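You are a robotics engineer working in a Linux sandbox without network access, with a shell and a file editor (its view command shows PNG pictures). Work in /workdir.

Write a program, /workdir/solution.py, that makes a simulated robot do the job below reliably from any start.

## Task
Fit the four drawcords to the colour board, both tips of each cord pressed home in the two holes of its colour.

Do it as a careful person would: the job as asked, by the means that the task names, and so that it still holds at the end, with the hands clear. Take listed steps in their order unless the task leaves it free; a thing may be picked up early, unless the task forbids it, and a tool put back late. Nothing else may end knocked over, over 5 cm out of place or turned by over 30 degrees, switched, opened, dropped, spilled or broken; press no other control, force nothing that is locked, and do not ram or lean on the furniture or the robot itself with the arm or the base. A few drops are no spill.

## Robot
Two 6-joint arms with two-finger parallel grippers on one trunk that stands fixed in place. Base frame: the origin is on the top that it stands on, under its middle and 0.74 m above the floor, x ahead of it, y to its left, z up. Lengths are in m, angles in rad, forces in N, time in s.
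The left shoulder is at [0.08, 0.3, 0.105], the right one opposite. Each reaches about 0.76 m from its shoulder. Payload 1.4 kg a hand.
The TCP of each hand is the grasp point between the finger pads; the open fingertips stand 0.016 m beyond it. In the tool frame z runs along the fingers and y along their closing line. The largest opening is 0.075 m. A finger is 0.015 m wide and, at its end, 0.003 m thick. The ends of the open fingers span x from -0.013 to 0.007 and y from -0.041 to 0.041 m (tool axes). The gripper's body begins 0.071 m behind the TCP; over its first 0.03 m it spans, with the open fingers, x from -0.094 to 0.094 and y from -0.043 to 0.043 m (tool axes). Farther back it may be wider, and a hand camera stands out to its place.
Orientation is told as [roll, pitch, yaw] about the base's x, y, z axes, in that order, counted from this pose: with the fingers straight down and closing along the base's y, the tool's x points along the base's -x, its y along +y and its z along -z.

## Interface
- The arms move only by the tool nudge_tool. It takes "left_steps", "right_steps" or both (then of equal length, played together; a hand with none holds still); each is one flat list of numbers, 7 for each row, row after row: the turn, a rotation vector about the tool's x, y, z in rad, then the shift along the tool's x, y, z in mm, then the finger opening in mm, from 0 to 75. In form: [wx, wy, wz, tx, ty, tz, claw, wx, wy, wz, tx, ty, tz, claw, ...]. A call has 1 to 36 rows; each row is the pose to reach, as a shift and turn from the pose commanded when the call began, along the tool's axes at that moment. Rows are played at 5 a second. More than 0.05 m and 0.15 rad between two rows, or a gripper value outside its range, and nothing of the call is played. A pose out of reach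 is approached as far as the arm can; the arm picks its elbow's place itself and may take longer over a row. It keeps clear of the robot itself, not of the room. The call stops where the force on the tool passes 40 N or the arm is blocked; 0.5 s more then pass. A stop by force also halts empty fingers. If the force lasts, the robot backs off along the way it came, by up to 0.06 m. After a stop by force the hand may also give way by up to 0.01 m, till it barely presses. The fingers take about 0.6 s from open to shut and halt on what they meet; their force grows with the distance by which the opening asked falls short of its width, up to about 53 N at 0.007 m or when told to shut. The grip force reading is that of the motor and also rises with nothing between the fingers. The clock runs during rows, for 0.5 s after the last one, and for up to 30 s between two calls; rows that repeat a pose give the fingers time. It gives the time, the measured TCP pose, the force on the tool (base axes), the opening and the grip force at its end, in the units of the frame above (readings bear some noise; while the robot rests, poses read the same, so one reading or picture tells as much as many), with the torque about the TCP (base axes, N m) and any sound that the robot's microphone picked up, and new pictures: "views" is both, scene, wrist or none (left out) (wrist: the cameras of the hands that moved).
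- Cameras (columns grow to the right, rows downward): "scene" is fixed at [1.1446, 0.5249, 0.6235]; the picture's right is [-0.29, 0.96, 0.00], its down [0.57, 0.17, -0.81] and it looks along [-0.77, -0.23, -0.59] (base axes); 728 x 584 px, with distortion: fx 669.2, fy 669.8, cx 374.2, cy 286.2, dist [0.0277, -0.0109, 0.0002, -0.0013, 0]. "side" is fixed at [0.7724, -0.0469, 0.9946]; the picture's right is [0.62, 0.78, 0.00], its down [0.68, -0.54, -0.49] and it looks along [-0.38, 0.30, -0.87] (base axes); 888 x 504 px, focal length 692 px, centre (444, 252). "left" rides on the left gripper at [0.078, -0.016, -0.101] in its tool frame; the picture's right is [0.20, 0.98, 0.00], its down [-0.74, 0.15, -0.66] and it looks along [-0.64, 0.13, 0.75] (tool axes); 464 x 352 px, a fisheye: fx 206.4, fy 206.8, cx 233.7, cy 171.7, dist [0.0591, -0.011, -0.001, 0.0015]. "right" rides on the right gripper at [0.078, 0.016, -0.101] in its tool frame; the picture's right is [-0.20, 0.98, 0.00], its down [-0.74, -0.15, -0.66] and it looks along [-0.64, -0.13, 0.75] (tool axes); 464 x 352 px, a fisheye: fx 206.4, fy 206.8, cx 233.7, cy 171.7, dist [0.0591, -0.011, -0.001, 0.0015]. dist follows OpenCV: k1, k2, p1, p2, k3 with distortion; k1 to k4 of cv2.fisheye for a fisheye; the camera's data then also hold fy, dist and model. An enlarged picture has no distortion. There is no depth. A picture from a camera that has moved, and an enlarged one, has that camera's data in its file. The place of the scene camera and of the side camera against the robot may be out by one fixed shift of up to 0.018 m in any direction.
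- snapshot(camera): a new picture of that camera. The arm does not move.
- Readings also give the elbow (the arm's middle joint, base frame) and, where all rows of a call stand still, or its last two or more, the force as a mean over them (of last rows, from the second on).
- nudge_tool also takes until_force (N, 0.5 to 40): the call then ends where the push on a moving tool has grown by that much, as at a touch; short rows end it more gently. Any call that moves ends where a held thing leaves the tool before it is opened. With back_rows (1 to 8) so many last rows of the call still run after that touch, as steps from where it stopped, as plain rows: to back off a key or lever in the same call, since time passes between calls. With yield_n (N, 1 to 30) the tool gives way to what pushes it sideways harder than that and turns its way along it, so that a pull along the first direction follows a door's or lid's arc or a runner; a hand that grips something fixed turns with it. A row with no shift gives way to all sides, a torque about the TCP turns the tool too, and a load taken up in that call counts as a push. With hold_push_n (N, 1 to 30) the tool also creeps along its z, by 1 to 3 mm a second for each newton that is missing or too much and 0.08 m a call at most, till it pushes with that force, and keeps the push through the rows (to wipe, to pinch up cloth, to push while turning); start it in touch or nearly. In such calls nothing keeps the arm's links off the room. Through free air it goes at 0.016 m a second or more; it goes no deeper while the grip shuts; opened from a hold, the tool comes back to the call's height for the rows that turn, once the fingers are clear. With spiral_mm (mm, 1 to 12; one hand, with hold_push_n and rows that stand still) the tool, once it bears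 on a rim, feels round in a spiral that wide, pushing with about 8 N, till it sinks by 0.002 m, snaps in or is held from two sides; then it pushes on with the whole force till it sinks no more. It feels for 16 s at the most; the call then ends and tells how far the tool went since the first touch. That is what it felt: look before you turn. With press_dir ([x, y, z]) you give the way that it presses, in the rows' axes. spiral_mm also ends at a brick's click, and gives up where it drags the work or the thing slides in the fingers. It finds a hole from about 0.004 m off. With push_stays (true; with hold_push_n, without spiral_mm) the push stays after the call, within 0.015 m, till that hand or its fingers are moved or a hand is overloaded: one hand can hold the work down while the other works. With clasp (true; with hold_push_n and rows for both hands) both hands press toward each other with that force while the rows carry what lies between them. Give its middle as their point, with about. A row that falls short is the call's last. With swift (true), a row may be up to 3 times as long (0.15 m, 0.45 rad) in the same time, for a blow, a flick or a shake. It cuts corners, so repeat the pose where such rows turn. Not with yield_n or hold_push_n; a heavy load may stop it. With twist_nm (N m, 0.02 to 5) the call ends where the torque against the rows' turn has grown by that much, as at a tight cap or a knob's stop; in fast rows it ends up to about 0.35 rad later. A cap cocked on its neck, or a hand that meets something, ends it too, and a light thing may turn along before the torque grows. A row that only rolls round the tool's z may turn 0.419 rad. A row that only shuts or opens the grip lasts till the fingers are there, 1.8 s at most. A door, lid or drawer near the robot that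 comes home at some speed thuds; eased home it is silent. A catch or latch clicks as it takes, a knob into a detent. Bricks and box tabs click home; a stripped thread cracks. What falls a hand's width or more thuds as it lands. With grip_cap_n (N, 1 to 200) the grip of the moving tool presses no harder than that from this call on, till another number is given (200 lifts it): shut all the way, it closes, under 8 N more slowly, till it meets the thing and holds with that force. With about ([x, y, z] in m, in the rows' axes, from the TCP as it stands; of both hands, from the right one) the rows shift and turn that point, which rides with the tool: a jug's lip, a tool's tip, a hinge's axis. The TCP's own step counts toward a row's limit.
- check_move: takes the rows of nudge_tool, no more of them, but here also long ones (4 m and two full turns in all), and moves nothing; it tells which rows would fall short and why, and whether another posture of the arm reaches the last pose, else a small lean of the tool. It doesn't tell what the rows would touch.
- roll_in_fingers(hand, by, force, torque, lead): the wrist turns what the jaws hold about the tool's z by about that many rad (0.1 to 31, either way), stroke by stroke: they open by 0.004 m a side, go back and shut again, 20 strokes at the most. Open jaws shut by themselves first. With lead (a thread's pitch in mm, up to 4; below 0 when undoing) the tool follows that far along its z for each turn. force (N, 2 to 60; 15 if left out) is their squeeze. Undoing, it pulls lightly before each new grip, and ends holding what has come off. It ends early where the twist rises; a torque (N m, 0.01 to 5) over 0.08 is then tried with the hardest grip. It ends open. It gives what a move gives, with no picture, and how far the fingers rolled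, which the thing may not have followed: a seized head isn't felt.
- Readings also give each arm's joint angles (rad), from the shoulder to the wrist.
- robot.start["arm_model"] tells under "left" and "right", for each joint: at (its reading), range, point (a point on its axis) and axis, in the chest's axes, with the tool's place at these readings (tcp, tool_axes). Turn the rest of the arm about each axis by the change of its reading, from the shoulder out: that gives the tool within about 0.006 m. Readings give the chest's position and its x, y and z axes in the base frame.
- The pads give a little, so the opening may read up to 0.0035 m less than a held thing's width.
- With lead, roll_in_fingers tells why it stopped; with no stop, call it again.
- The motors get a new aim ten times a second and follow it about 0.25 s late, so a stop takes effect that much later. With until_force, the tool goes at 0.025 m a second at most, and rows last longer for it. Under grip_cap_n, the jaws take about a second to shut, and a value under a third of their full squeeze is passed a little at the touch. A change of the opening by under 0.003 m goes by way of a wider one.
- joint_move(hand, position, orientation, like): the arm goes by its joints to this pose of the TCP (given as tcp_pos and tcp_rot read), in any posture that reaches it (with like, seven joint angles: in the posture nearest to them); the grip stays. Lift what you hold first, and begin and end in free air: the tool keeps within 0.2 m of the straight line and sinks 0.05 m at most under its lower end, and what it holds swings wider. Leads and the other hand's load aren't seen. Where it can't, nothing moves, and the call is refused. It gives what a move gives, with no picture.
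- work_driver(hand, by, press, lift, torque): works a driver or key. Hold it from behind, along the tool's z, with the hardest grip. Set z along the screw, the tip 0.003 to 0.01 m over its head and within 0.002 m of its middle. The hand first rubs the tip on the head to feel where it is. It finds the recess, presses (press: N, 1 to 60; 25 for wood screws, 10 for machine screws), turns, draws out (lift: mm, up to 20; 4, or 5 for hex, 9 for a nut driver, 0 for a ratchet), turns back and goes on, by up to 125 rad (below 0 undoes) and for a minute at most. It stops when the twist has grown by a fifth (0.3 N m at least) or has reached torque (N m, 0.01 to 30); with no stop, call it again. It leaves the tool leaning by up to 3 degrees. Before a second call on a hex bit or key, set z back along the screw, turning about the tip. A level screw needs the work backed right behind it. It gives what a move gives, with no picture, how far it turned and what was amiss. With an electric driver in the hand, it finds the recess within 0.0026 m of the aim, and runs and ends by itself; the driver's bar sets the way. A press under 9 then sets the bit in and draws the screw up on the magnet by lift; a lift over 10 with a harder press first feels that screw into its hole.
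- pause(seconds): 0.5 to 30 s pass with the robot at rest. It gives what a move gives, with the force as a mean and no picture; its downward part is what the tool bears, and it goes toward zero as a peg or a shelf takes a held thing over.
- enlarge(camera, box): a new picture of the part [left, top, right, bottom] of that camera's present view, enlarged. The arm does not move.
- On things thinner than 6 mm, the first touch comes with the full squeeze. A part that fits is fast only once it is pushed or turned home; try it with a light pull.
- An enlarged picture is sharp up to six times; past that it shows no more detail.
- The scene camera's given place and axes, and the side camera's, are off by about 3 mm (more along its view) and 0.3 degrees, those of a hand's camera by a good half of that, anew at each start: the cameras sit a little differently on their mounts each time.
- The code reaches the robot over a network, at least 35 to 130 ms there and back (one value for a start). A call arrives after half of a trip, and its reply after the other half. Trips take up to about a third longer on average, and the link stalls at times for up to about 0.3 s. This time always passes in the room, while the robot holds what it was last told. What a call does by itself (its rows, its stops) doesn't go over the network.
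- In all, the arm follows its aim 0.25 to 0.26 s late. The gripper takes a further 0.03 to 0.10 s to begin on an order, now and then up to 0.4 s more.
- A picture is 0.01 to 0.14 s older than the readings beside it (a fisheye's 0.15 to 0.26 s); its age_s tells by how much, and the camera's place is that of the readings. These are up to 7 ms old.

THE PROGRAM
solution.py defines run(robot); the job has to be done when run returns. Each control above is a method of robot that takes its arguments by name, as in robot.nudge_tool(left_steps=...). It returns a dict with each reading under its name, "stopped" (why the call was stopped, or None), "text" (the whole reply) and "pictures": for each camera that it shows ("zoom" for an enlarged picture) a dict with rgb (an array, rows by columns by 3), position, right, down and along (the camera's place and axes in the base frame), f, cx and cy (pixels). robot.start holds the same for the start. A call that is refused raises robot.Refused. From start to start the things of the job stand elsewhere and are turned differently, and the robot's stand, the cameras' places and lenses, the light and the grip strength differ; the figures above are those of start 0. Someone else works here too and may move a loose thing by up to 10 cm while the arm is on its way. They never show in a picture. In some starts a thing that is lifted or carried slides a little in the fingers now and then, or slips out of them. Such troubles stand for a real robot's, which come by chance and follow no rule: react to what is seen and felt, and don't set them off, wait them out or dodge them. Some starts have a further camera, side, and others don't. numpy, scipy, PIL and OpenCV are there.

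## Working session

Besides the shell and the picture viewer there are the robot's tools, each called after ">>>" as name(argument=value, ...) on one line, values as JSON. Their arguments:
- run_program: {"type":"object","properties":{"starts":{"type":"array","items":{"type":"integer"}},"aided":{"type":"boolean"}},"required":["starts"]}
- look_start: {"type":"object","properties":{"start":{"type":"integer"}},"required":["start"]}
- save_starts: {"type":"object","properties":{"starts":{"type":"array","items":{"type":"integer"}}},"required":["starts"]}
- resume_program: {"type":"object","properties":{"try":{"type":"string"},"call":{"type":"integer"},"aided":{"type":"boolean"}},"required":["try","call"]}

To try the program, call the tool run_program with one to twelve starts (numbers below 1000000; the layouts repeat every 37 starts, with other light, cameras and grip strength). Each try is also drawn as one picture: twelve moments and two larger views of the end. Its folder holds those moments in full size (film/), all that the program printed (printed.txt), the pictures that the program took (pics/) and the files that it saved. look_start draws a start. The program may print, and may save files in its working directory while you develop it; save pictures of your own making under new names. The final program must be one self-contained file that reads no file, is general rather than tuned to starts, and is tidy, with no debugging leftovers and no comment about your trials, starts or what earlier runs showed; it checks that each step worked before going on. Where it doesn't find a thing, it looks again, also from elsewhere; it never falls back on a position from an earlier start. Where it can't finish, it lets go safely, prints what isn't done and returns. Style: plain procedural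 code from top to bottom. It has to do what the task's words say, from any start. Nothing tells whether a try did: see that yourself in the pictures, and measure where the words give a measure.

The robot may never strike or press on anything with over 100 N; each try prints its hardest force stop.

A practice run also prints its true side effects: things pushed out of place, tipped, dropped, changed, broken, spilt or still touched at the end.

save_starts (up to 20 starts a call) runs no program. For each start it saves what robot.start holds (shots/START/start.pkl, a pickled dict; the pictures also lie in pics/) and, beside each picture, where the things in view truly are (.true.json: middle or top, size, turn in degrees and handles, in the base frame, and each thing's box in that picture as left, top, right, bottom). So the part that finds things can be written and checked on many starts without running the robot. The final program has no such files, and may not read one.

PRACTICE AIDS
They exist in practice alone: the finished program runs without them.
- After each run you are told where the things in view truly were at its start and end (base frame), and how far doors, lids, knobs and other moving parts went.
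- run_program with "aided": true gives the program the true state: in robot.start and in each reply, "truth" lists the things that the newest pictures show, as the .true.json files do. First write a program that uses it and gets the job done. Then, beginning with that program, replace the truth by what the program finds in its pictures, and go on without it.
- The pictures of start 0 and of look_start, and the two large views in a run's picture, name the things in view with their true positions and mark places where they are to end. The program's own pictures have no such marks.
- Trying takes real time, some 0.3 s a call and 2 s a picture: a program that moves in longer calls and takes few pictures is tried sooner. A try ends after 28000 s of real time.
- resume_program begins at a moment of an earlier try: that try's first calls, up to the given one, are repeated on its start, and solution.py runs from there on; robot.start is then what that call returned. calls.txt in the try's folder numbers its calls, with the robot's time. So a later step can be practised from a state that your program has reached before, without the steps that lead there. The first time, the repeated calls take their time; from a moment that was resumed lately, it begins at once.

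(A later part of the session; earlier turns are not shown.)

>>> run_program(starts=[2,7,11,0,5,21,33,26], aided=true)

```text
start 2: the program ran to its end; ended at 977 s after 750 calls; force stops 0; side effects: none; picture: runs/020_start2/film.png
truly, at the start (base frame, m): green drawcord middle [0.515, 0.487, 0.003]; green cord tip middle [0.573, 0.427, 0.006], turned 59.0 degrees; green cord tip middle [0.595, 0.463, 0.006], turned 59.0 degrees; red drawcord middle [0.305, 0.107, 0.003]; red cord tip middle [0.351, 0.037, 0.006], turned 49.0 degrees; red cord tip middle [0.379, 0.069, 0.006], turned 48.0 degrees; blue drawcord middle [0.635, 0.483, 0.003]; blue cord tip middle [0.705, 0.438, 0.006], turned 73.0 degrees; blue cord tip middle [0.718, 0.478, 0.006], turned 73.0 degrees; orange drawcord middle [0.375, 0.182, 0.003]; orange cord tip middle [0.452, 0.151, 0.006], turned 83.0 degrees; orange cord tip middle [0.457, 0.193, 0.006], turned 83.0 degrees; stock carton middle [0.272, 0.675, 0.06], turned 41.0 degrees; mailer right front ear middle [0.107, -0.21, 0.002], turned to -0.0 degrees (shut 90.0, open 0.0); mailer right inner wall middle [0.098, -0.1, 0.002], turned to 0.0 degrees (shut 90.0, open 0.0); mailer right wall top middle [0.076, -0.122, 0.002], turned to 0.0 degrees (shut 90.0, open 0.0)
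truly, at the end (base frame, m): green drawcord middle [0.515, 0.487, 0.003]; green cord tip middle [0.574, 0.428, 0.006], turned 59.0 degrees; green cord tip middle [0.595, 0.463, 0.006], turned 59.0 degrees; red drawcord middle [0.305, 0.107, 0.003]; red cord tip middle [0.351, 0.037, 0.006], turned 49.0 degrees; red cord tip middle [0.379, 0.069, 0.006], turned 48.0 degrees; blue drawcord middle [0.477, 0.413, 0.054]; blue cord tip middle [0.423, 0.39, 0.029], turned -15.0 degrees; blue cord tip middle [0.467, 0.326, 0.029], turned -13.0 degrees; orange drawcord middle [0.516, 0.434, 0.073]; orange cord tip middle [0.458, 0.425, 0.03], turned -48.0 degrees; orange cord tip middle [0.522, 0.362, 0.029], turned 7.0 degrees; mailer right front ear middle [0.107, -0.21, 0.002], turned to -0.0 degrees (shut 90.0, open 0.0); mailer right inner wall middle [0.098, -0.1, 0.002], turned to 0.0 degrees (shut 90.0, open 0.0); label middle [0.168, 0.023, 0.075], turned 45.0 degrees; mailer right wall top middle [0.076, -0.122, 0.002], turned to 0.0 degrees (shut 90.0, open 0.0)
truly, parts that move: mailer right front ear turns from 90 (shut) to 0 (open) degrees: -0 at the start, -0 to -0 on the way, -0 at the end; mailer right inner wall turns from 90 (shut) to 0 (open) degrees: 0 at the start, 0 to 0 on the way, 0 at the end; mailer right wall top turns from 90 (shut) to 0 (open) degrees: 0 at the start, 0 to 0 on the way, 0 at the end; mailer front wall turns from 90 (shut) to 0 (open) degrees: 0 at the start, 0 to 0 on the way, 0 at the end
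capped
calls 750 pictures 334 cpu 99 side [5, 6, 7]

start 7: the program ran to its end; ended at 1078 s after 750 calls; force stops 0; side effects: red drawcord back is still touched; orange drawcord is still touched; picture: runs/020_start7/film.png
truly, at the start (base frame, m): green drawcord middle [0.479, 0.493, 0.003]; green cord tip middle [0.545, 0.442, 0.006], turned 67.0 degrees; green cord tip middle [0.562, 0.481, 0.006], turned 67.0 degrees; red drawcord middle [0.396, 0.133, 0.003]; red cord tip middle [0.411, 0.051, 0.006], turned 25.0 degrees; red cord tip middle [0.449, 0.069, 0.006], turned 25.0 degrees; blue drawcord middle [0.53, 0.57, 0.003]; blue cord tip middle [0.597, 0.52, 0.006], turned 68.0 degrees; blue cord tip middle [0.613, 0.559, 0.006], turned 68.0 degrees; orange drawcord middle [0.372, 0.203, 0.004]; orange cord tip middle [0.44, 0.163, 0.006], turned 65.0 degrees; orange cord tip middle [0.458, 0.201, 0.006], turned 65.0 degrees; stock carton middle [0.272, 0.675, 0.06], turned 41.0 degrees; mailer right front ear middle [0.107, -0.21, 0.002], turned to -0.0 degrees (shut 90.0, open 0.0); mailer right inner wall middle [0.098, -0.1, 0.002], turned to 0.0 degrees (shut 90.0, open 0.0); mailer right wall top middle [0.076, -0.122, 0.002], turned to 0.0 degrees (shut 90.0, open 0.0)
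truly, at the end (base frame, m): green drawcord middle [0.479, 0.493, 0.003]; green cord tip middle [0.546, 0.442, 0.006], turned 67.0 degrees; green cord tip middle [0.562, 0.481, 0.006], turned 67.0 degrees; red drawcord middle [0.439, 0.361, 0.096]; red cord tip middle [0.388, 0.355, 0.029], turned -25.0 degrees; red cord tip middle [0.45, 0.293, 0.04], turned 21.0 degrees; blue drawcord middle [0.465, 0.393, 0.089]; blue cord tip middle [0.423, 0.39, 0.029], turned -14.0 degrees; blue cord tip middle [0.486, 0.327, 0.029], turned -1.0 degrees; orange drawcord middle [0.489, 0.335, 0.049]; orange cord tip middle [0.503, 0.406, 0.03], turned 55.0 degrees; orange cord tip middle [0.522, 0.362, 0.03], turned -7.0 degrees; mailer right front ear middle [0.107, -0.21, 0.002], turned to -0.0 degrees (shut 90.0, open 0.0); mailer right inner wall middle [0.098, -0.1, 0.002], turned to 0.0 degrees (shut 90.0, open 0.0); label middle [0.168, 0.023, 0.075], turned 45.0 degrees; mailer right wall top middle [0.076, -0.122, 0.002], turned to 0.0 degrees (shut 90.0, open 0.0)
truly, parts that move: mailer right front ear turns from 90 (shut) to 0 (open) degrees: -0 at the start, -0 to -0 on the way, -0 at the end; mailer right inner wall turns from 90 (shut) to 0 (open) degrees: 0 at the start, 0 to 0 on the way, 0 at the end; mailer right wall top turns from 90 (shut) to 0 (open) degrees: 0 at the start, 0 to 0 on the way, 0 at the end; mailer front wall turns from 90 (shut) to 0 (open) degrees: 0 at the start, 0 to 0 on the way, 0 at the end
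capped
calls 750 pictures 289 cpu 76 no side [3, 4, 5, 6]

start 11: the program ran to its end; ended at 966 s after 750 calls; force stops 0; side effects: green drawcord back is still touched; picture: runs/020_start11/film.png
truly, at the start (base frame, m): green drawcord middle [0.542, 0.471, 0.003]; green cord tip middle [0.611, 0.424, 0.006], turned 69.0 degrees; green cord tip middle [0.626, 0.463, 0.006], turned 69.0 degrees; red drawcord middle [0.286, 0.108, 0.003]; red cord tip middle [0.325, 0.032, 0.006], turned 42.0 degrees; red cord tip middle [0.363, 0.072, 0.006], turned 50.0 degrees; blue drawcord middle [0.546, 0.585, 0.003]; blue cord tip middle [0.594, 0.516, 0.006], turned 49.0 degrees; blue cord tip middle [0.621, 0.547, 0.006], turned 49.0 degrees; orange drawcord middle [0.373, 0.165, 0.003]; orange cord tip middle [0.447, 0.125, 0.006], turned 76.0 degrees; orange cord tip middle [0.456, 0.162, 0.006], turned 73.0 degrees; stock carton middle [0.272, 0.675, 0.06], turned 41.0 degrees; mailer right front ear middle [0.107, -0.21, 0.002], turned to -0.0 degrees (shut 90.0, open 0.0); mailer right inner wall middle [0.098, -0.1, 0.002], turned to 0.0 degrees (shut 90.0, open 0.0); mailer right wall top middle [0.076, -0.122, 0.002], turned to 0.0 degrees (shut 90.0, open 0.0)
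truly, at the end (base frame, m): green drawcord middle [0.386, 0.32, 0.122]; green cord tip middle [0.392, 0.368, 0.037], turned -61.0 degrees; green cord tip middle [0.394, 0.26, 0.055], turned -34.0 degrees; red drawcord middle [0.437, 0.351, 0.096]; red cord tip middle [0.388, 0.355, 0.029], turned -24.0 degrees; red cord tip middle [0.451, 0.292, 0.029], turned -26.0 degrees; blue drawcord middle [0.471, 0.385, 0.1]; blue cord tip middle [0.423, 0.391, 0.032], turned -14.0 degrees; blue cord tip middle [0.487, 0.327, 0.029], turned 16.0 degrees; orange drawcord middle [0.458, 0.362, 0.027]; orange cord tip middle [0.561, 0.336, 0.02], turned 89.0 degrees; orange cord tip middle [0.458, 0.426, 0.029], turned 170.0 degrees; label middle [0.168, 0.023, 0.075], turned 45.0 degrees; label feeder middle [0.141, 0.05, 0.038], turned 45.0 degrees; mailer right front ear middle [0.107, -0.21, 0.002], turned to -0.0 degrees (shut 90.0, open 0.0); mailer right inner wall middle [0.098, -0.1, 0.002], turned to 0.0 degrees (shut 90.0, open 0.0)
truly, parts that move: mailer right front ear turns from 90 (shut) to 0 (open) degrees: -0 at the start, -0 to -0 on the way, -0 at the end; mailer right inner wall turns from 90 (shut) to 0 (open) degrees: 0 at the start, 0 to 0 on the way, 0 at the end; mailer right wall top turns from 90 (shut) to 0 (open) degrees: 0 at the start, 0 to 0 on the way, 0 at the end; mailer front wall turns from 90 (shut) to 0 (open) degrees: 0 at the start, 0 to 0 on the way, 0 at the end
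capped
calls 750 pictures 360 cpu 100 side [2, 3, 4, 5, 7]

start 0: the program ran to its end; ended at 1076 s after 750 calls; force stops 0; side effects: none; picture: runs/020_start0/film.png
truly, at the start (base frame, m): green drawcord middle [0.575, 0.359, 0.003]; green cord tip middle [0.593, 0.276, 0.006], turned 60.0 degrees; green cord tip middle [0.614, 0.313, 0.006], turned 60.0 degrees; red drawcord middle [0.31, 0.123, 0.003]; red cord tip middle [0.349, 0.049, 0.006], turned 43.0 degrees; red cord tip middle [0.38, 0.077, 0.006], turned 43.0 degrees; blue drawcord middle [0.674, 0.5, 0.003]; blue cord tip middle [0.695, 0.419, 0.006], turned 29.0 degrees; blue cord tip middle [0.732, 0.44, 0.006], turned 29.0 degrees; orange drawcord middle [0.426, 0.201, 0.003]; orange cord tip middle [0.49, 0.183, 0.006], turned 60.0 degrees; orange cord tip middle [0.511, 0.219, 0.006], turned 60.0 degrees; mailer right front ear middle [0.107, -0.21, 0.002], turned to -0.0 degrees (shut 90.0, open 0.0); label middle [0.168, 0.023, 0.075], turned 45.0 degrees; label feeder middle [0.141, 0.05, 0.038], turned 45.0 degrees; mailer right inner wall middle [0.098, -0.1, 0.002], turned to 0.0 degrees (shut 90.0, open 0.0)
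truly, at the end (base frame, m): green drawcord middle [0.593, 0.356, 0.003]; green cord tip middle [0.593, 0.274, 0.006], turned 51.0 degrees; green cord tip middle [0.618, 0.301, 0.006], turned 47.0 degrees; red drawcord middle [0.31, 0.123, 0.003]; red cord tip middle [0.349, 0.049, 0.006], turned 43.0 degrees; red cord tip middle [0.38, 0.077, 0.006], turned 43.0 degrees; blue drawcord middle [0.527, 0.478, 0.003]; blue cord tip middle [0.558, 0.403, 0.006], turned 38.0 degrees; blue cord tip middle [0.59, 0.42, 0.006], turned 35.0 degrees; orange drawcord middle [0.459, 0.451, 0.078]; orange cord tip middle [0.458, 0.426, 0.029], turned -66.0 degrees; orange cord tip middle [0.511, 0.441, 0.013], turned -34.0 degrees; mailer right front ear middle [0.107, -0.21, 0.002], turned to -0.0 degrees (shut 90.0, open 0.0); mailer right inner wall middle [0.098, -0.1, 0.002], turned to 0.0 degrees (shut 90.0, open 0.0); mailer right wall top middle [0.076, -0.122, 0.002], turned to 0.0 degrees (shut 90.0, open 0.0); stock carton middle [0.272, 0.675, 0.06], turned 41.0 degrees
truly, parts that move: mailer right front ear turns from 90 (shut) to 0 (open) degrees: -0 at the start, -0 to -0 on the way, -0 at the end; mailer right inner wall turns from 90 (shut) to 0 (open) degrees: 0 at the start, 0 to 0 on the way, 0 at the end; mailer right wall top turns from 90 (shut) to 0 (open) degrees: 0 at the start, 0 to 0 on the way, 0 at the end; mailer front wall turns from 90 (shut) to 0 (open) degrees: 0 at the start, 0 to 0 on the way, 0 at the end
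capped
calls 750 pictures 207 cpu 56 no side [6, 7]

start 5: the program ran to its end; ended at 1076 s after 750 calls; force stops 1, the hardest at 40 N; side effects: blue drawcord is still touched; picture: runs/020_start5/film.png
truly, at the start (base frame, m): green drawcord middle [0.478, 0.518, 0.003]; green cord tip middle [0.547, 0.47, 0.006], turned 69.0 degrees; green cord tip middle [0.561, 0.509, 0.006], turned 69.0 degrees; red drawcord middle [0.351, 0.093, 0.003]; red cord tip middle [0.363, 0.01, 0.006], turned 23.0 degrees; red cord tip middle [0.402, 0.026, 0.006], turned 23.0 degrees; blue drawcord middle [0.73, 0.461, 0.003]; blue cord tip middle [0.748, 0.379, 0.006], turned 27.0 degrees; blue cord tip middle [0.786, 0.398, 0.006], turned 27.0 degrees; orange drawcord middle [0.296, 0.181, 0.003]; orange cord tip middle [0.346, 0.114, 0.006], turned 52.0 degrees; orange cord tip middle [0.372, 0.146, 0.006], turned 52.0 degrees; mailer right front ear middle [0.107, -0.21, 0.002], turned to -0.0 degrees (shut 90.0, open 0.0); label middle [0.168, 0.023, 0.075], turned 45.0 degrees; label feeder middle [0.141, 0.05, 0.038], turned 45.0 degrees; mailer right inner wall middle [0.098, -0.1, 0.002], turned to 0.0 degrees (shut 90.0, open 0.0)
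truly, at the end (base frame, m): green drawcord middle [0.476, 0.519, 0.003]; green cord tip middle [0.544, 0.471, 0.006], turned 68.0 degrees; green cord tip middle [0.558, 0.508, 0.006], turned 66.0 degrees; red drawcord middle [0.356, 0.094, 0.003]; red cord tip middle [0.363, 0.01, 0.006], turned 20.0 degrees; red cord tip middle [0.403, 0.025, 0.006], turned 19.0 degrees; blue drawcord middle [0.265, 0.491, 0.01]; blue cord tip middle [0.189, 0.501, 0.007], turned -134.0 degrees; blue cord tip middle [0.213, 0.468, 0.007], turned -124.0 degrees; orange drawcord middle [0.488, 0.408, 0.063]; orange cord tip middle [0.496, 0.342, 0.029], turned 29.0 degrees; orange cord tip middle [0.522, 0.362, 0.03], turned -22.0 degrees; stock carton middle [0.272, 0.675, 0.06], turned 41.0 degrees; mailer right front ear middle [0.107, -0.21, 0.002], turned to -0.0 degrees (shut 90.0, open 0.0); mailer right inner wall middle [0.098, -0.1, 0.002], turned to 0.0 degrees (shut 90.0, open 0.0); mailer right wall top middle [0.076, -0.122, 0.002], turned to 0.0 degrees (shut 90.0, open 0.0)
truly, parts that move: mailer right front ear turns from 90 (shut) to 0 (open) degrees: -0 at the start, -0 to -0 on the way, -0 at the end; mailer right inner wall turns from 90 (shut) to 0 (open) degrees: 0 at the start, 0 to 0 on the way, 0 at the end; mailer right wall top turns from 90 (shut) to 0 (open) degrees: 0 at the start, 0 to 0 on the way, 0 at the end; mailer front wall turns from 90 (shut) to 0 (open) degrees: 0 at the start, 0 to 0 on the way, 0 at the end; mailer right outer wall turns from 90 (shut) to 0 (open) degrees: -0 at the start, -0 to -0 on the way, -0 at the end
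capped
calls 750 pictures 283 cpu 77 no side [6, 7]

start 21: the program ran to its end; ended at 943 s after 674 calls; force stops 0; side effects: none; picture: runs/020_start21/film.png
truly, at the start (base frame, m): green drawcord middle [0.544, 0.527, 0.003]; green cord tip middle [0.575, 0.449, 0.006], turned 36.0 degrees; green cord tip middle [0.609, 0.474, 0.006], turned 36.0 degrees; red drawcord middle [0.35, 0.094, 0.003]; red cord tip middle [0.357, 0.011, 0.006], turned 19.0 degrees; red cord tip middle [0.397, 0.024, 0.006], turned 19.0 degrees; blue drawcord middle [0.596, 0.368, 0.003]; blue cord tip middle [0.663, 0.312, 0.006], turned 79.0 degrees; blue cord tip middle [0.671, 0.353, 0.006], turned 79.0 degrees; orange drawcord middle [0.371, 0.214, 0.003]; orange cord tip middle [0.429, 0.162, 0.006], turned 53.0 degrees; orange cord tip middle [0.455, 0.195, 0.006], turned 53.0 degrees; stock carton middle [0.272, 0.675, 0.06], turned 41.0 degrees; mailer right front ear middle [0.107, -0.21, 0.002], turned to -0.0 degrees (shut 90.0, open 0.0); mailer right inner wall middle [0.098, -0.1, 0.002], turned to 0.0 degrees (shut 90.0, open 0.0); mailer right wall top middle [0.076, -0.122, 0.002], turned to 0.0 degrees (shut 90.0, open 0.0)
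truly, at the end (base frame, m): green drawcord middle [0.406, 0.32, 0.09]; green cord tip middle [0.352, 0.319, 0.03], turned -27.0 degrees; green cord tip middle [0.416, 0.256, 0.029], turned -11.0 degrees; red drawcord middle [0.417, 0.588, 0.014]; red cord tip middle [0.395, 0.6, 0.007], turned -38.0 degrees; red cord tip middle [0.45, 0.697, 0.01], turned 31.0 degrees; blue drawcord middle [0.474, 0.387, 0.096]; blue cord tip middle [0.423, 0.39, 0.029], turned -17.0 degrees; blue cord tip middle [0.486, 0.328, 0.029], turned 24.0 degrees; orange drawcord middle [0.489, 0.402, 0.099]; orange cord tip middle [0.458, 0.426, 0.029], turned -55.0 degrees; orange cord tip middle [0.522, 0.362, 0.031], turned -12.0 degrees; mailer right front ear middle [0.107, -0.21, 0.002], turned to -0.0 degrees (shut 90.0, open 0.0); label middle [0.168, 0.023, 0.075], turned 45.0 degrees; label feeder middle [0.141, 0.05, 0.038], turned 45.0 degrees; mailer right inner wall middle [0.098, -0.1, 0.002], turned to 0.0 degrees (shut 90.0, open 0.0)
truly, parts that move: mailer right front ear turns from 90 (shut) to 0 (open) degrees: -0 at the start, -0 to -0 on the way, -0 at the end; mailer right inner wall turns from 90 (shut) to 0 (open) degrees: 0 at the start, 0 to 0 on the way, 0 at the end; mailer right wall top turns from 90 (shut) to 0 (open) degrees: 0 at the start, 0 to 0 on the way, 0 at the end; mailer front wall turns from 90 (shut) to 0 (open) degrees: 0 at the start, 0 to 0 on the way, 0 at the end
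Done: all four cords are fitted.
calls 674 pictures 253 cpu 68 no side [0, 1, 2, 3, 4, 5, 6, 7]

start 33: the program ran to its end; ended at 1049 s after 750 calls; force stops 0; side effects: blue drawcord back is still touched; picture: runs/020_start33/film.png
truly, at the start (base frame, m): green drawcord middle [0.58, 0.373, 0.003]; green cord tip middle [0.619, 0.295, 0.006], turned 51.0 degrees; green cord tip middle [0.645, 0.328, 0.006], turned 51.0 degrees; red drawcord middle [0.184, 0.167, 0.003]; red cord tip middle [0.244, 0.109, 0.006], turned 61.0 degrees; red cord tip middle [0.264, 0.145, 0.006], turned 61.0 degrees; blue drawcord middle [0.564, 0.516, 0.003]; blue cord tip middle [0.636, 0.473, 0.006], turned 73.0 degrees; blue cord tip middle [0.648, 0.513, 0.006], turned 73.0 degrees; orange drawcord middle [0.341, 0.114, 0.003]; orange cord tip middle [0.413, 0.071, 0.006], turned 75.0 degrees; orange cord tip middle [0.424, 0.112, 0.006], turned 75.0 degrees; stock carton middle [0.272, 0.675, 0.06], turned 41.0 degrees; mailer right front ear middle [0.107, -0.21, 0.002], turned to -0.0 degrees (shut 90.0, open 0.0); mailer right inner wall middle [0.098, -0.1, 0.002], turned to 0.0 degrees (shut 90.0, open 0.0); mailer right wall top middle [0.076, -0.122, 0.002], turned to 0.0 degrees (shut 90.0, open 0.0)
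truly, at the end (base frame, m): green drawcord middle [0.584, 0.377, 0.003]; green cord tip middle [0.621, 0.298, 0.006], turned 47.0 degrees; green cord tip middle [0.645, 0.328, 0.006], turned 49.0 degrees; red drawcord middle [0.184, 0.17, 0.003]; red cord tip middle [0.242, 0.109, 0.006], turned 58.0 degrees; red cord tip middle [0.265, 0.146, 0.006], turned 59.0 degrees; blue drawcord middle [0.446, 0.385, 0.17]; blue cord tip middle [0.443, 0.357, 0.043], turned -75.0 degrees; blue cord tip middle [0.478, 0.341, 0.208], turned 4.0 degrees; orange drawcord middle [0.306, 0.543, 0.014]; orange cord tip middle [0.383, 0.523, 0.011], turned 64.0 degrees; orange cord tip middle [0.35, 0.617, 0.008], turned 93.0 degrees; mailer right front ear middle [0.107, -0.21, 0.002], turned to -0.0 degrees (shut 90.0, open 0.0); mailer right inner wall middle [0.098, -0.1, 0.002], turned to 0.0 degrees (shut 90.0, open 0.0); mailer right wall top middle [0.076, -0.122, 0.002], turned to 0.0 degrees (shut 90.0, open 0.0); mailer front wall middle [0.025, -0.294, 0.002], turned to 0.0 degrees (shut 90.0, open 0.0)
truly, parts that move: mailer right front ear turns from 90 (shut) to 0 (open) degrees: -0 at the start, -0 to -0 on the way, -0 at the end; mailer right inner wall turns from 90 (shut) to 0 (open) degrees: 0 at the start, 0 to 0 on the way, 0 at the end; mailer right wall top turns from 90 (shut) to 0 (open) degrees: 0 at the start, 0 to 0 on the way, 0 at the end; mailer front wall turns from 90 (shut) to 0 (open) degrees: 0 at the start, 0 to 0 on the way, 0 at the end
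capped
calls 750 pictures 315 cpu 92 no side []

start 26: the program ran to its end; ended at 1003 s after 750 calls; force stops 0; side effects: none; picture: runs/020_start26/film.png
truly, at the start (base frame, m): green drawcord middle [0.525, 0.49, 0.003]; green cord tip middle [0.581, 0.428, 0.006], turned 57.0 degrees; green cord tip middle [0.604, 0.464, 0.006], turned 57.0 degrees; red drawcord middle [0.307, 0.079, 0.003]; red cord tip middle [0.346, 0.005, 0.006], turned 42.0 degrees; red cord tip middle [0.377, 0.033, 0.006], turned 42.0 degrees; blue drawcord middle [0.647, 0.421, 0.003]; blue cord tip middle [0.69, 0.346, 0.006], turned 69.0 degrees; blue cord tip middle [0.705, 0.385, 0.006], turned 69.0 degrees; orange drawcord middle [0.319, 0.251, 0.003]; orange cord tip middle [0.318, 0.168, 0.006], turned 13.0 degrees; orange cord tip middle [0.359, 0.177, 0.006], turned 13.0 degrees; mailer right front ear middle [0.107, -0.21, 0.002], turned to -0.0 degrees (shut 90.0, open 0.0); label middle [0.168, 0.023, 0.075], turned 45.0 degrees; label feeder middle [0.141, 0.05, 0.038], turned 45.0 degrees; mailer right inner wall middle [0.098, -0.1, 0.002], turned to 0.0 degrees (shut 90.0, open 0.0)
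truly, at the end (base frame, m): green drawcord middle [0.509, 0.48, 0.003]; green cord tip middle [0.56, 0.417, 0.006], turned 51.0 degrees; green cord tip middle [0.569, 0.427, 0.006], turned 36.0 degrees; red drawcord middle [0.406, 0.418, 0.04]; red cord tip middle [0.388, 0.355, 0.029], turned -25.0 degrees; red cord tip middle [0.503, 0.391, 0.029], turned 61.0 degrees; blue drawcord middle [0.492, 0.38, 0.081]; blue cord tip middle [0.423, 0.39, 0.029], turned -15.0 degrees; blue cord tip middle [0.487, 0.327, 0.029], turned 27.0 degrees; orange drawcord middle [0.512, 0.435, 0.066]; orange cord tip middle [0.458, 0.425, 0.029], turned -15.0 degrees; orange cord tip middle [0.522, 0.362, 0.029], turned 4.0 degrees; label feeder middle [0.141, 0.05, 0.038], turned 45.0 degrees; label middle [0.168, 0.023, 0.075], turned 45.0 degrees; mailer right front ear middle [0.107, -0.21, 0.002], turned to -0.0 degrees (shut 90.0, open 0.0); mailer right inner wall middle [0.098, -0.1, 0.002], turned to 0.0 degrees (shut 90.0, open 0.0)
truly, parts that move: mailer right front ear turns from 90 (shut) to 0 (open) degrees: -0 at the start, -0 to -0 on the way, -0 at the end; mailer right inner wall turns from 90 (shut) to 0 (open) degrees: 0 at the start, 0 to 0 on the way, 0 at the end; mailer right wall top turns from 90 (shut) to 0 (open) degrees: 0 at the start, 0 to 0 on the way, 0 at the end; mailer front wall turns from 90 (shut) to 0 (open) degrees: 0 at the start, 0 to 0 on the way, 0 at the end
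capped
calls 750 pictures 362 cpu 106 side [3, 4, 5, 6, 7]
```

```bash
cd /workdir; cut -c1-200 runs/020_start21/trace.txt | grep -v "chart\|rough\|] down\|] aim\|seating" | head -150
```

```text
[23 38s] survey 8 [1.5 4.  2.1 3.8 2.5 1.9 2.  2.2] [-0.3, 2.7, -13.0, -20.4, -11.4, 23.8, 25.9, 2.1, 1.9, 2.1, 4.0, -5.9, 0.9, 1.6, -1.5, -1.2, -0.5, -0.9, -3.9]
[24 38s] ===== orange
[32 41s] examine 4 o[-131, -121, 7] az-88 tilt85 p[0.79] b0.02 e[1, -2, 1]/90 | o[-88, -115, 7] az-89 tilt83 p[0.79] b0.02 e[1, -1, 1]/90 
[32 41s] take 0.006 slant 43 cost 0.15 [ 0.01 -0.64 -0.77] [-88.6, -101.2, 16.8]
[36 47s] again 1 o[-89, -115, 7] az-85 tilt85 p[ 0.77 -0.01] b0.45 e[1, -1, 1]/90 
[44 50s] examine 5 o[-131, -121, 7] az-88 tilt86 p[0.79] b0.02 e[0, -1, 1]/90 | o[-88, -116, 8] az-93 tilt79 p[0.79] b0.01 e[2, -2, 2]/90 
[44 50s] take 0.006 slant 37 cost 0.24 [-0.02 -0.66 -0.75] [-87.6, -102.3, 17.4]
[48 56s] again 1 o[-89, -116, 8] az-95 tilt73 p[0.77 0.57] b0.08 e[1, -1, 2]/90 
[52 62s] shut [-0.2, -0.3, -0.1] F [0.0, -0.2, 2.8] open 0.0104
[58 71s] hanging 0  [[82, 5, 70, 10], [99, -56, 213, 18]]
[59 71s] offset [-20.0, 34.6, -115.0] side -1
[64 82s] touch -2.3 [0.3, -0.8, 8.2]
[68 84s] in hand 1 o[65, -32, 44] az-149 tilt12 p[0.47 0.37] b0.03 e[-1, -1, 1]/15 | was [-3.8, 0.0, 18.1] 31 now [-4.0, -0.2, 17.4] 43 1 
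[76 95s] press 5 [-0.2, -0.4, -5.5] F [4.8, -0.9, 5.9]
   ! 77 97.5 None ['heard: snap']
[77 98s] press 12 [-1.4, -0.5, -11.8] F [-2.0, 1.0, 9.4]
[85 106s] examine 1 o[102, -32, 29] az-39 tilt70 p[0.59 0.8 ] b0.11 e[-1, -1, -1]/69 
[85 106s] take 0.006 slant 30 cost 0.01 [ 0.43  0.25 -0.87] [69.9, -47.9, 43.2]
[91 115s] shut [-0.6, -0.4, -5.3] F [-3.3, 0.3, 1.8] open 0.011
   ! 92 117.5 None ['heard: pop']
[98 124s] hanging 0  [[76, -41, 38, 11], [105, -61, 228, 14]]
[99 124s] offset [-20.0, 34.6, -115.0] side -1.0
[104 137s] touch 5.8 [0.9, -0.3, 7.5]
[108 139s] in hand 1 o[64, -30, 41] az-143 tilt2 p[0.53 0.47] b0.04 e[-2, -2, 0]/2 | was [0.7, 0.0, 11.9] 30 now [0.8, -0.0, 11.6] 33 1 
[116 149s] press 5 [-1.5, -0.7, -5.6] F [2.8, -0.3, 6.6]
[117 152s] press 12 [-1.4, 0.4, -9.6] F [-0.4, -0.8, 11.0]
[118 154s] press 18 [-2.3, 0.4, -10.8] F [0.5, 0.6, 15.9]
   ! 119 156.1 None ['heard: snap']
[119 156s] press 25 [-3.3, 2.1, -13.8] F [-2.4, 1.5, 22.7]
[127 164s] examine 1 o[35, -59, 29] az-101 tilt86 p[0.77 0.29] b0.02 e[-1, -1, 0]/85 
[131 170s] examine 1 o[35, -59, 29] az-103 tilt84 p[0.27 0.76 0.21] b0.03 e[-1, -1, 0]/85 
[135 176s] examine 1 o[35, -60, 29] az-103 tilt84 p[0.26 0.21 0.77 0.5 ] b0.03 e[-1, -1, 0]/85 
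[135 176s] take 0.006 slant 34 cost 0.82 [-0.18 -0.75 -0.64] [37.9, -46.9, 36.7]
[139 185s] again 1 o[35, -59, 29] az-102 tilt84 p[0.76 0.52] b0.10 e[0, -1, 0]/85 
[142 190s] shut [-3.1, -0.4, -1.0] F [-2.4, -0.3, 3.6] open 0.0114
[147 203s] touch -0.1 [0.9, -1.1, 8.3]
[151 204s] in hand 1 o[67, 23, 39] az-163 tilt3 p[0.56 0.58] b0.02 e[0, -2, 1]/5 | was [-2.4, 0.0, 15.5] 33 now [-1.7, 0.6, 15.4] 36 0 
[158 214s] press 5 [0.2, -0.7, -3.3] F [-1.0, 0.4, 4.1]
   ! 159 216.0 None ['heard: snap']
[159 216s] press 12 [-1.3, -1.0, -10.2] F [1.1, 2.6, 8.0]
[163 221s] seated [6, 7]
[163 221s] ===== blue
[171 226s] examine 5 b[174, -156, 6] az-55 tilt91 p[0.7] b0.09 e[-1, -1, 0]/90 | b[139, -179, 6] az-56 tilt90 p[0.7] b0.09 e[-1, -1, 0]/90 
[171 226s] shift to [90.9, 164.0, 15.9] 60 cost 0.42
[171 226s] take 0.006 slant 50 cost 0.14 [ 0.36 -0.54 -0.77] [131.5, -167.6, 15.9]
[175 234s] again 1 b[141, -180, 7] az-56 tilt92 p[0.7  0.72] b0.09 e[0, -1, 1]/90 
[179 240s] shut [1.5, -0.8, 1.2] F [-1.4, 0.8, 2.2] open 0.0107
[194 265s] examine 3 b[110, 244, 7] az30 tilt83 p[0.84] b0.02 e[0, -4, 1]/90 | b[120, 229, 21] az31 tilt82 p[0.82] b0.03 e[10, -18, 15]/90 
[195 265s] examine 5 b[111, 242, 9] az31 tilt82 p[0.84] b0.02 e[1, -6, 3]/90 | b[100, 167, 6] az10 tilt89 p[0.74] b0.07 e[-2, -2, 0]/89 
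[195 265s] take 0.006 slant 39 cost 0.08 [ 0.75  0.14 -0.64] [84.7, 163.8, 14.7]
[199 271s] again 1 b[100, 167, 6] az11 tilt88 p[0.74 0.5 ] b0.15 e[-2, -1, 0]/89 
[202 276s] shut [1.0, -1.7, 0.4] F [-0.9, -0.6, 2.7] open 0.0109
[209 290s] hanging 1 b[79, 2, 68] az129 tilt7 p[0.55 0.45] b0.03 e[-1, -1, 0]/2 
[210 290s] offset [50.2, -16.9, -139.1] side 1
[215 302s] touch 1.9 [-1.0, -2.2, 9.5]
[219 303s] in hand 1 b[15, 24, 45] az25 tilt1 p[0.54 0.24] b0.14 e[-1, -1, 1]/2 | was [-2.3, 0.0, 16.3] 38 now [-2.4, 0.2, 16.7] 37 0 
[227 314s] press 5 [-0.1, 0.3, -4.4] F [-0.7, -1.0, 8.1]
   ! 228 316.2 None ['heard: snap']
[228 316s] press 12 [-1.8, -1.1, -10.4] F [2.1, -0.8, 12.5]
[236 324s] examine 1 b[45, -10, 36] az-134 tilt32 p[0.39 0.88] b0.05 e[-1, -2, 0]/33 
[236 324s] take 0.006 slant 45 cost 0.44 [ 0.31 -0.04 -0.95] [43.9, -6.7, 52.7]
[242 335s] shut [-0.6, -2.2, 0.1] F [0.1, 0.3, 1.5] open 0.0118
[247 344s] touch 1.2 [-2.4, -2.0, 10.4]
[251 346s] in hand 1 b[12, -31, 44] az-164 tilt6 p[0.51 0.03] b0.28 e[-1, -2, 1]/8 | was [-3.6, 0.0, 16.5] 44 now [-3.8, 0.8, 16.3] 46 0 
[259 358s] press 5 [0.6, 0.8, -5.5] F [-6.0, 1.8, 7.9]
   ! 260 360.4 None ['heard: snap']
[260 360s] press 12 [-0.4, -0.4, -10.8] F [0.2, 0.7, 12.4]
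[264 366s] seated [4, 5, 6, 7]
[264 366s] ===== red
[272 371s] examine 5 r[-249, -195, 8] az-124 tilt85 p[0.84] b0.01 e[2, -1, 2]/90 | r[-286, -177, 9] az-126 tilt83 p[0.84] b0.01 e[3, -2, 3]/90 
[272 371s] take 0.006 slant 35 cost 0.01 [-0.42 -0.64 -0.64] [-241.9, -184.0, 15.7]
[276 376s] again 1 r[-253, -195, 6] az-117 tilt90 p[0.84 0.71] b0.03 e[-2, -1, 0]/90 
[280 382s] shut [-1.6, -0.7, 0.7] F [0.6, 0.7, 4.3] open 0.011
[286 394s] hanging 3 r[-21, 30, 101] az-114 tilt16 p[0.84 0.57] b0.02 e[-1, -2, 2]/16 | r[-29, 35, 93] az176 tilt17 p[0.69 0.32] b0.02 e[-9, 3, -6]/16 
[287 394s] offset [3.2, 48.5, -104.7] side -1
[292 404s] touch 0.5 [-2.6, -1.9, 11.3]
[296 406s] in hand 1 r[-37, -28, 42] az44 tilt1 p[0.54 0.41] b0.02 e[-1, -1, 0]/1 | was [-3.2, 0.0, 16.7] 39 now [-4.3, 0.3, 15.9] 38 0 
[303 415s] press 5 [-0.6, 1.0, -6.0] F [-1.0, -0.1, 7.7]
   ! 304 417.2 None ['heard: snap']
[304 417s] press 12 [-1.4, 1.3, -11.7] F [-1.7, 0.0, 12.6]
[312 425s] examine 1 r[-17, 21, 38] az174 tilt21 p[0.64 0.83] b0.03 e[-1, -2, 1]/20 
[312 425s] take 0.006 slant 33 cost 0.2 [ 0.17  0.26 -0.95] [-17.5, 17.9, 52.4]
[318 435s] shut [-0.7, -0.1, -0.7] F [-0.6, -1.6, 0.7] open 0.0118
[323 443s] touch 1.7 [-1.7, -2.8, 11.2]
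[327 444s] in hand 1 r[-38, 24, 44] az62 tilt1 p[0.57 0.55] b0.04 e[-1, -2, 1]/1 | was [-1.3, 0.0, 14.3] 33 now [-1.0, 0.6, 14.3] 33 0 
   ! 332 451.2 None ['heard: snap']
[332 451s] press 5 [-0.6, 0.3, -8.3] F [-1.5, -1.4, 9.0]
[336 456s] seated [2, 3, 4, 5, 6, 7]
[336 456s] ===== green
[344 462s] examine 4 g[218, -30, 9] az-121 tilt62 p[0.76] b0.04 e[1, -4, 3]/90 | g[178, -24, 11] az-134 tilt53 p[0.76] b0.04 e[3, -4, 5]/90 
[349 469s] examine 3 g[176, -21, 7] az-99 tilt91 p[0.77 0.91] b0.04 e[1, -2, 1]/90 | g[216, -28, 7] az-101 tilt87 p[ 0.76 -0.  ] b0.04 e[0, -2, 1]/90 
[349 469s] take 0.006 slant 41 cost 0.41 [ 0.01 -0.77 -0.64] [176.7, -5.6, 14.7]
[353 474s] again 1 g[175, -20, 6] az-97 tilt92 p[0.78 0.58] b0.15 e[0, -1, 0]/90 
[357 481s] shut [3.0, -0.7, 0.9] F [3.2, 2.8, 3.9] open 0.0106
[364 495s] hanging 1 g[-8, 21, 72] az-119 tilt18 p[0.67 0.5 ] b0.12 e[0, -3, 3]/16 
[365 495s] offset [67.2, -6.5, -139.3] side 1
[370 507s] touch 1.3 [-2.4, -2.8, 10.3]
[374 509s] in hand 1 g[-87, 22, 48] az14 tilt3 p[0.29 0.16] b0.18 e[-2, -1, 1]/2 | was [-3.2, 0.0, 16.6] 41 now [-2.8, -0.1, 16.8] 38 -0 
[380 517s] press 5 [-0.6, 0.9, -5.7] F [0.0, -1.1, 7.0]
   ! 381 519.0 None ['heard: snap']
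[381 519s] press 12 [-2.9, 0.3, -11.5] F [1.1, 0.9, 10.4]
[389 527s] examine 1 g[-50, -34, 29] az-129 tilt86 p[0.51 0.7 ] b0.10 e[0, -1, 0]/86 
[389 527s] take 0.006 slant 36 cost 0.91 [-0.48 -0.59 -0.64] [-40.7, -23.3, 37.0]
[394 536s] again 1 g[-50, -34, 29] az-129 tilt85 p[0.5 0.7] b0.04 e[0, -1, 0]/86 
[398 543s] shut [4.1, -7.4, 9.8] F [-1.1, -1.6, 8.6] open 0.0
[406 554s] examine 2 g[-51, -39, 29] az-127 tilt92 p[0.5  0.71] b0.10 e[-1, -1, 0]/90 | g[-35, -50, 44] az154 tilt47 p[ 0.56 -0.32] b0.32 e[15, -12, 15]/90 
[406 554s] take 0.006 slant 42 cost 1.07 [-0.46 -0.61 -0.64] [-41.5, -26.5, 36.7]
[410 561s] again 1 g[-50, -39, 29] az-127 tilt89 p[0.5  0.66] b0.06 e[0, -1, 0]/90 
[414 568s] shut [5.7, -8.6, 9.1] F [-0.2, 1.3, 7.8] open 0.0001
[418 572s] take 0.006 slant 30 cost 0.01 [ 0.47  0.17 -0.87] [-80.5, 43.0, 43.2]
[424 585s] shut [-0.0, -0.4, -4.1] F [-0.6, -3.3, 5.0] open 0.0105
   ! 425 587.2 None ['heard: pop']
   ! 426 589.5 None ['heard: pop']
[432 594s] hanging 1 g[-13, 5, 38] az-126 tilt16 p[0.65 0.38] b0.12 e[-1, -2, 0]/16 
[433 594s] offset [60.9, -7.0, -152.3] side 1.0
[438 607s] touch 6.5 [-1.9, -1.4, 9.7]
[442 609s] in hand 1 g[-82, 27, 44] az169 tilt1 p[0.34 0.5 ] b0.05 e[-1, -1, 1]/2 | was [0.6, 0.0, 11.0] 30 now [0.9, 0.7, 11.2] 31 -0 
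[450 619s] press 5 [-0.8, -1.4, -3.3] F [-0.9, -0.8, 7.4]
[451 622s] press 12 [-1.3, 0.6, -7.3] F [-0.3, -0.6, 12.7]
[452 624s] press 18 [-2.2, -0.6, -7.7] F [-0.8, -0.4, 18.5]
[453 626s] press 25 [-4.3, 2.4, -12.8] F [-0.8, 0.0, 23.9]
[458 634s] touch 0.2 [-4.7, -3.8, 14.0]
[463 637s] in hand 1 g[-91, 25, 38] az-165 tilt5 p[0.34 0.39] b0.05 e[-1, -1, 0]/3 | was [0.2, 0.7, 12.3] 31 now [0.1, 0.3, 11.6] 34 0 
[468 644s] press 5 [-1.8, -0.7, -6.8] F [-0.3, -1.6, 9.1]
[469 646s] press 12 [-2.5, -0.6, -8.9] F [-1.7, -1.9, 15.9]
[470 648s] press 18 [-3.1, -0.5, -9.8] F [-1.2, -1.1, 21.9]
   ! 471 650.1 None ['heard: snap']
[471 650s] press 25 [-5.1, 2.5, -14.7] F [0.3, -1.6, 26.7]
[479 659s] examine 2 g[-46, -41, 30] az-127 tilt79 p[0.47 0.55] b0.05 e[0, -1, 0]/80 | g[-33, -50, 42] az157 tilt45 p[ 0.51 -0.32] b0.32 e[12, -11, 12]/80 
[479 659s] take 0.006 slant 30 cost 0.01 [ 0.47  0.17 -0.87] [-80.5, 43.0, 43.2]
[484 668s] shut [-0.2, 0.2, -3.4] F [-1.7, -1.0, 3.8] open 0.0113
   ! 485 670.3 None ['heard: pop']
[501 694s] examine 5 g[98, 154, 7] az-1 tilt81 p[0.82] b0.01 e[-5, 2, -4]/50 | g[89, 213, 10] az36 tilt82 p[0.83] b0.02 e[1, -6, 4]/90 
[501 694s] take 0.006 slant 36 cost 0.21 [ 0.69 -0.14 -0.71] [84.4, 155.4, 16.2]
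[505 699s] again 1 g[102, 149, 12] az7 tilt68 p[0.8  0.49] b0.06 e[0, -3, 1]/50 
[509 705s] shut [1.8, -1.2, 0.9] F [0.1, 0.8, 2.3] open 0.0107
[515 717s] hanging 1 g[6, 84, 31] az34 tilt8 p[0.54 0.74] b0.04 e[-1, -2, 2]/6 
[516 717s] offset [74.0, 76.9, -176.8] side 1
[521 732s] touch -6.1 [-4.1, -1.2, 14.5]
[525 734s] in hand 1 g[-78, -27, 46] az-166 tilt7 p[0.66 0.44] b0.06 e[-3, -1, 0]/10 | was [-1.6, 0.0, 21.6] 21 now [-1.2, 0.8, 22.7] 29 1 
[533 744s] press 5 [-3.3, -4.8, -2.3] F [0.3, -1.0, 8.0]
[539 752s] touch 3.2 [-4.6, -0.7, 10.9]
[543 754s] in hand 1 g[-80, -29, 45] az-153 tilt2 p[0.68 0.35] b0.05 e[-3, -1, 0]/13 | was [-0.4, 0.8, 21.3] 29 now [-1.1, 0.5, 22.2] 31 1 
[551 765s] press 5 [-1.7, 0.4, -1.8] F [0.2, -1.9, 7.2]
[555 770s] press 5 [0.1, 2.9, -2.3] F [-1.5, -1.8, 9.8]
[562 780s] press 5 [-1.6, 4.6, -2.2] F [0.5, -3.1, 9.1]
[567 787s] press 5 [-6.2, 2.0, -5.5] F [-2.3, -1.2, 10.2]
[568 789s] press 12 [-6.4, 2.5, -8.1] F [-3.1, -2.3, 16.1]
   ! 569 791.1 None ['heard: snap']
[569 791s] press 18 [-6.8, 2.5, -11.2] F [-2.7, -1.1, 20.3]
```

```bash
cd /workdir; grep -n "check\|pop\|thud" runs/020_start21/trace.txt | cut -c1-160 | tail -22; ls runs/020_start21/*.jpg
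```

```text
28:   ! 92 117.5 None ['heard: pop']
152:   ! 425 587.2 None ['heard: pop']
153:   ! 426 589.5 None ['heard: pop']
177:   ! 485 670.3 None ['heard: pop']
212:   ! 591 830.1 None ['heard: pop']
240:[674 943s] check 0 1 g[-75, -45, 29] az-146 tilt0 p[0.61] b0.02 e[-1, -1, 0]/2 
241:[674 943s] check 1 1 g[-76, 45, 30] az42 tilt0 p[0.64] b0.03 e[-1, -1, 0]/2 
242:[674 943s] check 2 1 r[-23, -46, 25] az132 tilt0 p[0.02] b0.26 e[-177, -261, 18]/94 
243:[674 943s] check 3 1 r[-20, 42, 21] az41 tilt0 p[0.11] b0.15 e[-174, -172, 14]/94 
244:[674 943s] check 4 1 b[26, -44, 29] az-134 tilt1 p[0.57] b0.03 e[-1, -2, 0]/5 
245:[674 943s] check 5 1 b[25, 45, 29] az-102 tilt0 p[0.45] b0.01 e[-1, -1, 0]/1 
246:[674 943s] check 6 1 o[75, -45, 29] az-67 tilt0 p[0.4] b0.01 e[-1, -1, -2]/1 
247:[674 943s] check 7 1 o[75, 45, 29] az-24 tilt0 p[0.42] b0.01 e[-1, -2, 0]/1 
runs/020_start21/fits0.jpg
runs/020_start21/fits1.jpg
runs/020_start21/shots0.jpg
runs/020_start21/shots1.jpg
```

View /workdir/runs/020_start21/shots0.jpg

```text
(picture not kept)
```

```bash
cd /workdir; for s in 2 7 11 0 5 33 26; do echo "--- $s"; grep -E "=====|offset|take|shut|snap|pop|stop|shift to|thud|examine" runs/020_start$s/trace.txt | python3 -c "
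import sys,re
o=[]
for l in sys.stdin:
    m=re.match(r'\[(\d+) \d+s\] (.*)',l)
    if not m:
        o.append('!'+('snap' if 'snap' in l else 'pop' if 'pop' in l else 'thud' if 'thud' in l else 'STOP'));continue
    n,t=m.groups()
    if t.startswith('====='): o.append('\n'+t[6:].upper())
    elif t.startswith('offset'): o.append(n+'H'+str([round(float(x)) for x in re.findall(r'-?\d+\.\d',t)[:3]]).replace(' ',''))
    elif t.startswith('shut'): o.append('w%.0f'%(float(t.split()[-1])*1000))
    elif t.startswith('shift'): o.append('SHIFT')
    elif t.startswith('take'): o.append('T'+('c' if '0.002' in t else ''))
    elif t.startswith('examine'):
        m=re.search(r'\w(\[.*?\]) az(-?\d+) tilt(\d+)',t)
        if not m: o.append('e0')
        elif eval(m[1])[2]>15: o.append('e'+m[1].replace(' ','')+m[2]+'/'+m[3])
        else: o.append('e')
print(' '.join(o))
"; done
```

```text
--- 2

ORANGE e T w11 56H[62,22,-143] !snap e0 e0 e0 T w11 !pop 109H[63,2,-152] !snap e0 e0 e0 T w11 !pop e T w12 218H[63,-6,-164] !snap e0 e0 e0 T w12 !pop 271H[59,-2,-160] !snap e0 e0 e0 T w12 !pop e T w11 348H[50,18,-166] !snap e0 e0 e0 T w11 !pop 400H[57,-4,-162] !snap e0 e0 e0 T w11 !pop e T w12 504H[51,-22,-147] !snap e0 e0 e[90,-44,29]-123/94 T w12 !snap 
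BLUE e T w11 653H[48,-13,-131] !snap e0 e[16,-33,29]-153/83 T w11 !pop 719H[47,-17,-139] !snap e0 e0
--- 7

ORANGE e T w11 46H[-17,36,-115] !snap e T w11 !pop 106H[-15,51,-145] !snap e[100,-50,30]-57/78 T w11 !pop e T w11 169H[-13,48,-139] !snap e T w11 !pop 208H[-14,47,-151] !snap e[99,-51,24]-44/66 e0 e[97,-55,29]-60/84 T w11 !pop e T w11 277H[-12,48,-144] !snap e T w11 !pop 318H[-13,46,-150] !snap e[99,-52,22]-24/52 e[94,-58,29]-61/83 T w11 !pop e T w11 401H[47,50,-126] !snap e[73,-30,30]151/77 T w11 !pop 439H[46,29,-144] !snap e0 e0 e0 T w11 !pop e T w12 509H[-10,58,-126] !snap e T w12 !pop 548H[-7,59,-132] !snap 
BLUE e T w11 589H[66,7,-129] !snap e[84,6,31]-108/67 T w12 !snap 
RED e e T w11 671H[51,-18,-135] !snap e[-33,-33,30]-156/69 T w0 e[-34,-38,30]-155/75 T w12
--- 11

ORANGE e T w10 57H[-45,43,-92] !snap e[82,-12,34]-31/46 T w0 e[42,-31,30]-143/77 T w11 !pop 111H[20,59,-156] !snap e[113,1,19]-128/24 T w0 e0 e0 e0 T w11 !pop e SHIFT T w12 e T w12 241H[48,-20,-186] !snap e T w12 !pop 284H[22,-12,-192] !snap e T w11 !pop e e T w11 360H[10,-19,-196] !snap e T w11 !pop 401H[-33,-60,-171] !snap e[121,-19,21]-9/78 T w11 !pop e e T w11 472H[21,8,-180] !snap e0 e0 e0 T w10 !pop 522H[-33,-36,-185] !snap 
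BLUE e T w11 574H[52,-4,-129] !snap e[40,-23,29]-136/82 T w12 !snap 
RED e T w11 661H[69,5,-144] !snap e[-21,1,32]-134/57 T w11 !snap 
GREEN e T w11 747H[-7,39,-115]
--- 0

ORANGE e T w11 45H[-20,45,-77] !snap e[104,-18,32]101/56 T w10 !pop 84H[-14,43,-66] !snap e[95,-9,30]107/64 T w11 !pop e T w11 149H[-24,66,-138] !snap e[93,-19,33]-15/51 T w11 e[76,13,36]5/52 T w1 T w11 !pop 360H[-37,76,-96] e T w10 401H[-20,35,-115] !snap e[93,77,30]69/60 T w11 !pop e T w10 465H[-15,26,-98] !snap e[90,-27,31]-56/62 T w11 !pop 503H[-28,52,-98] !snap e[83,-33,32]-73/59 T w12 !pop !snap 
BLUE e SHIFT Tc !STOP w0 e e SHIFT Tc w1 !STOP e e T
--- 5

ORANGE e T w10 52H[-21,66,-133] e T w11 205H[-8,53,-132] !snap e[71,16,38]-51/20 T w12 !snap 
BLUE e SHIFT Tc w0 !STOP !pop e T w11 307H[47,61,-134] !snap e0 e0 e0 T w12 !pop 355H[69,37,-151] !snap e[105,8,28]-5/85 T w12 !pop e SHIFT T w11 e e T w11 447H[60,48,-156] !snap e[29,-19,30]137/74 T w11 !pop 483H[54,4,-150] !snap e[48,17,29]-173/87 T w11 !pop e SHIFT T w0 e T w12 610H[18,57,-152] e T w0 e SHIFT T
--- 33

ORANGE e T w11 !STOP e T w11 67H[-85,-2,-80] !snap e[60,15,31]-53/59 T w12 !pop 106H[-50,19,-84] !snap e0 e0 e0 T w12 !pop e SHIFT Tc w3 e T w11 199H[5,56,-139] !snap e[68,29,31]-46/62 T w11 !pop 236H[-2,50,-149] !snap e[96,-11,29]-28/91 T w11 !pop e T w12 322H[50,-5,-151] !snap e T w12 !pop 358H[46,-13,-151] !snap e T w11 !pop e e T w12 419H[27,-35,-159] !snap e[81,-57,29]170/93 T w11 !pop 456H[18,-36,-152] !snap e[67,-69,29]163/88 T w11 !pop 
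BLUE e T w11 521H[8,48,-118] !snap e[-22,21,31]-172/68 T w11 !pop 558H[7,46,-132] !snap e[-34,-2,30]-158/75 T w10 !pop e e e T w12 627H[-10,40,-142] !snap e0 e[-24,-63,28]-114/90 e0 T w12 !pop 674H[-12,37,-152] !snap e0 e[-16,-66,29]-112/91 e0 T w12 !pop e e e T w12
--- 26

ORANGE e T w10 56H[55,9,-122] !snap e0 e0 e0 T w11 !pop 109H[49,15,-143] !snap e0 e0 e0 T w11 !pop e T w12 189H[37,-2,-153] !snap e0 e0 e0 T w11 !pop 240H[43,-13,-148] !snap e T w12 !pop e T w12 309H[44,-14,-154] !snap e0 e0 e0 T w12 !pop 358H[40,-16,-150] !snap e T w12 !pop e T w12 426H[47,7,-156] !snap e T w12 !snap 
BLUE e SHIFT Tc w1 e T w11 543H[70,41,-137] !snap e[22,-29,31]150/63 T w11 !pop 584H[44,-35,-149] !snap e[39,-47,30]-123/69 T w12 !snap 
RED e T w11 672H[67,13,-150] !snap e0 e0 e0 T w11 !pop 721H[67,10,-154] !snap e0
```

View /workdir/runs/020_start2/shots0.jpg

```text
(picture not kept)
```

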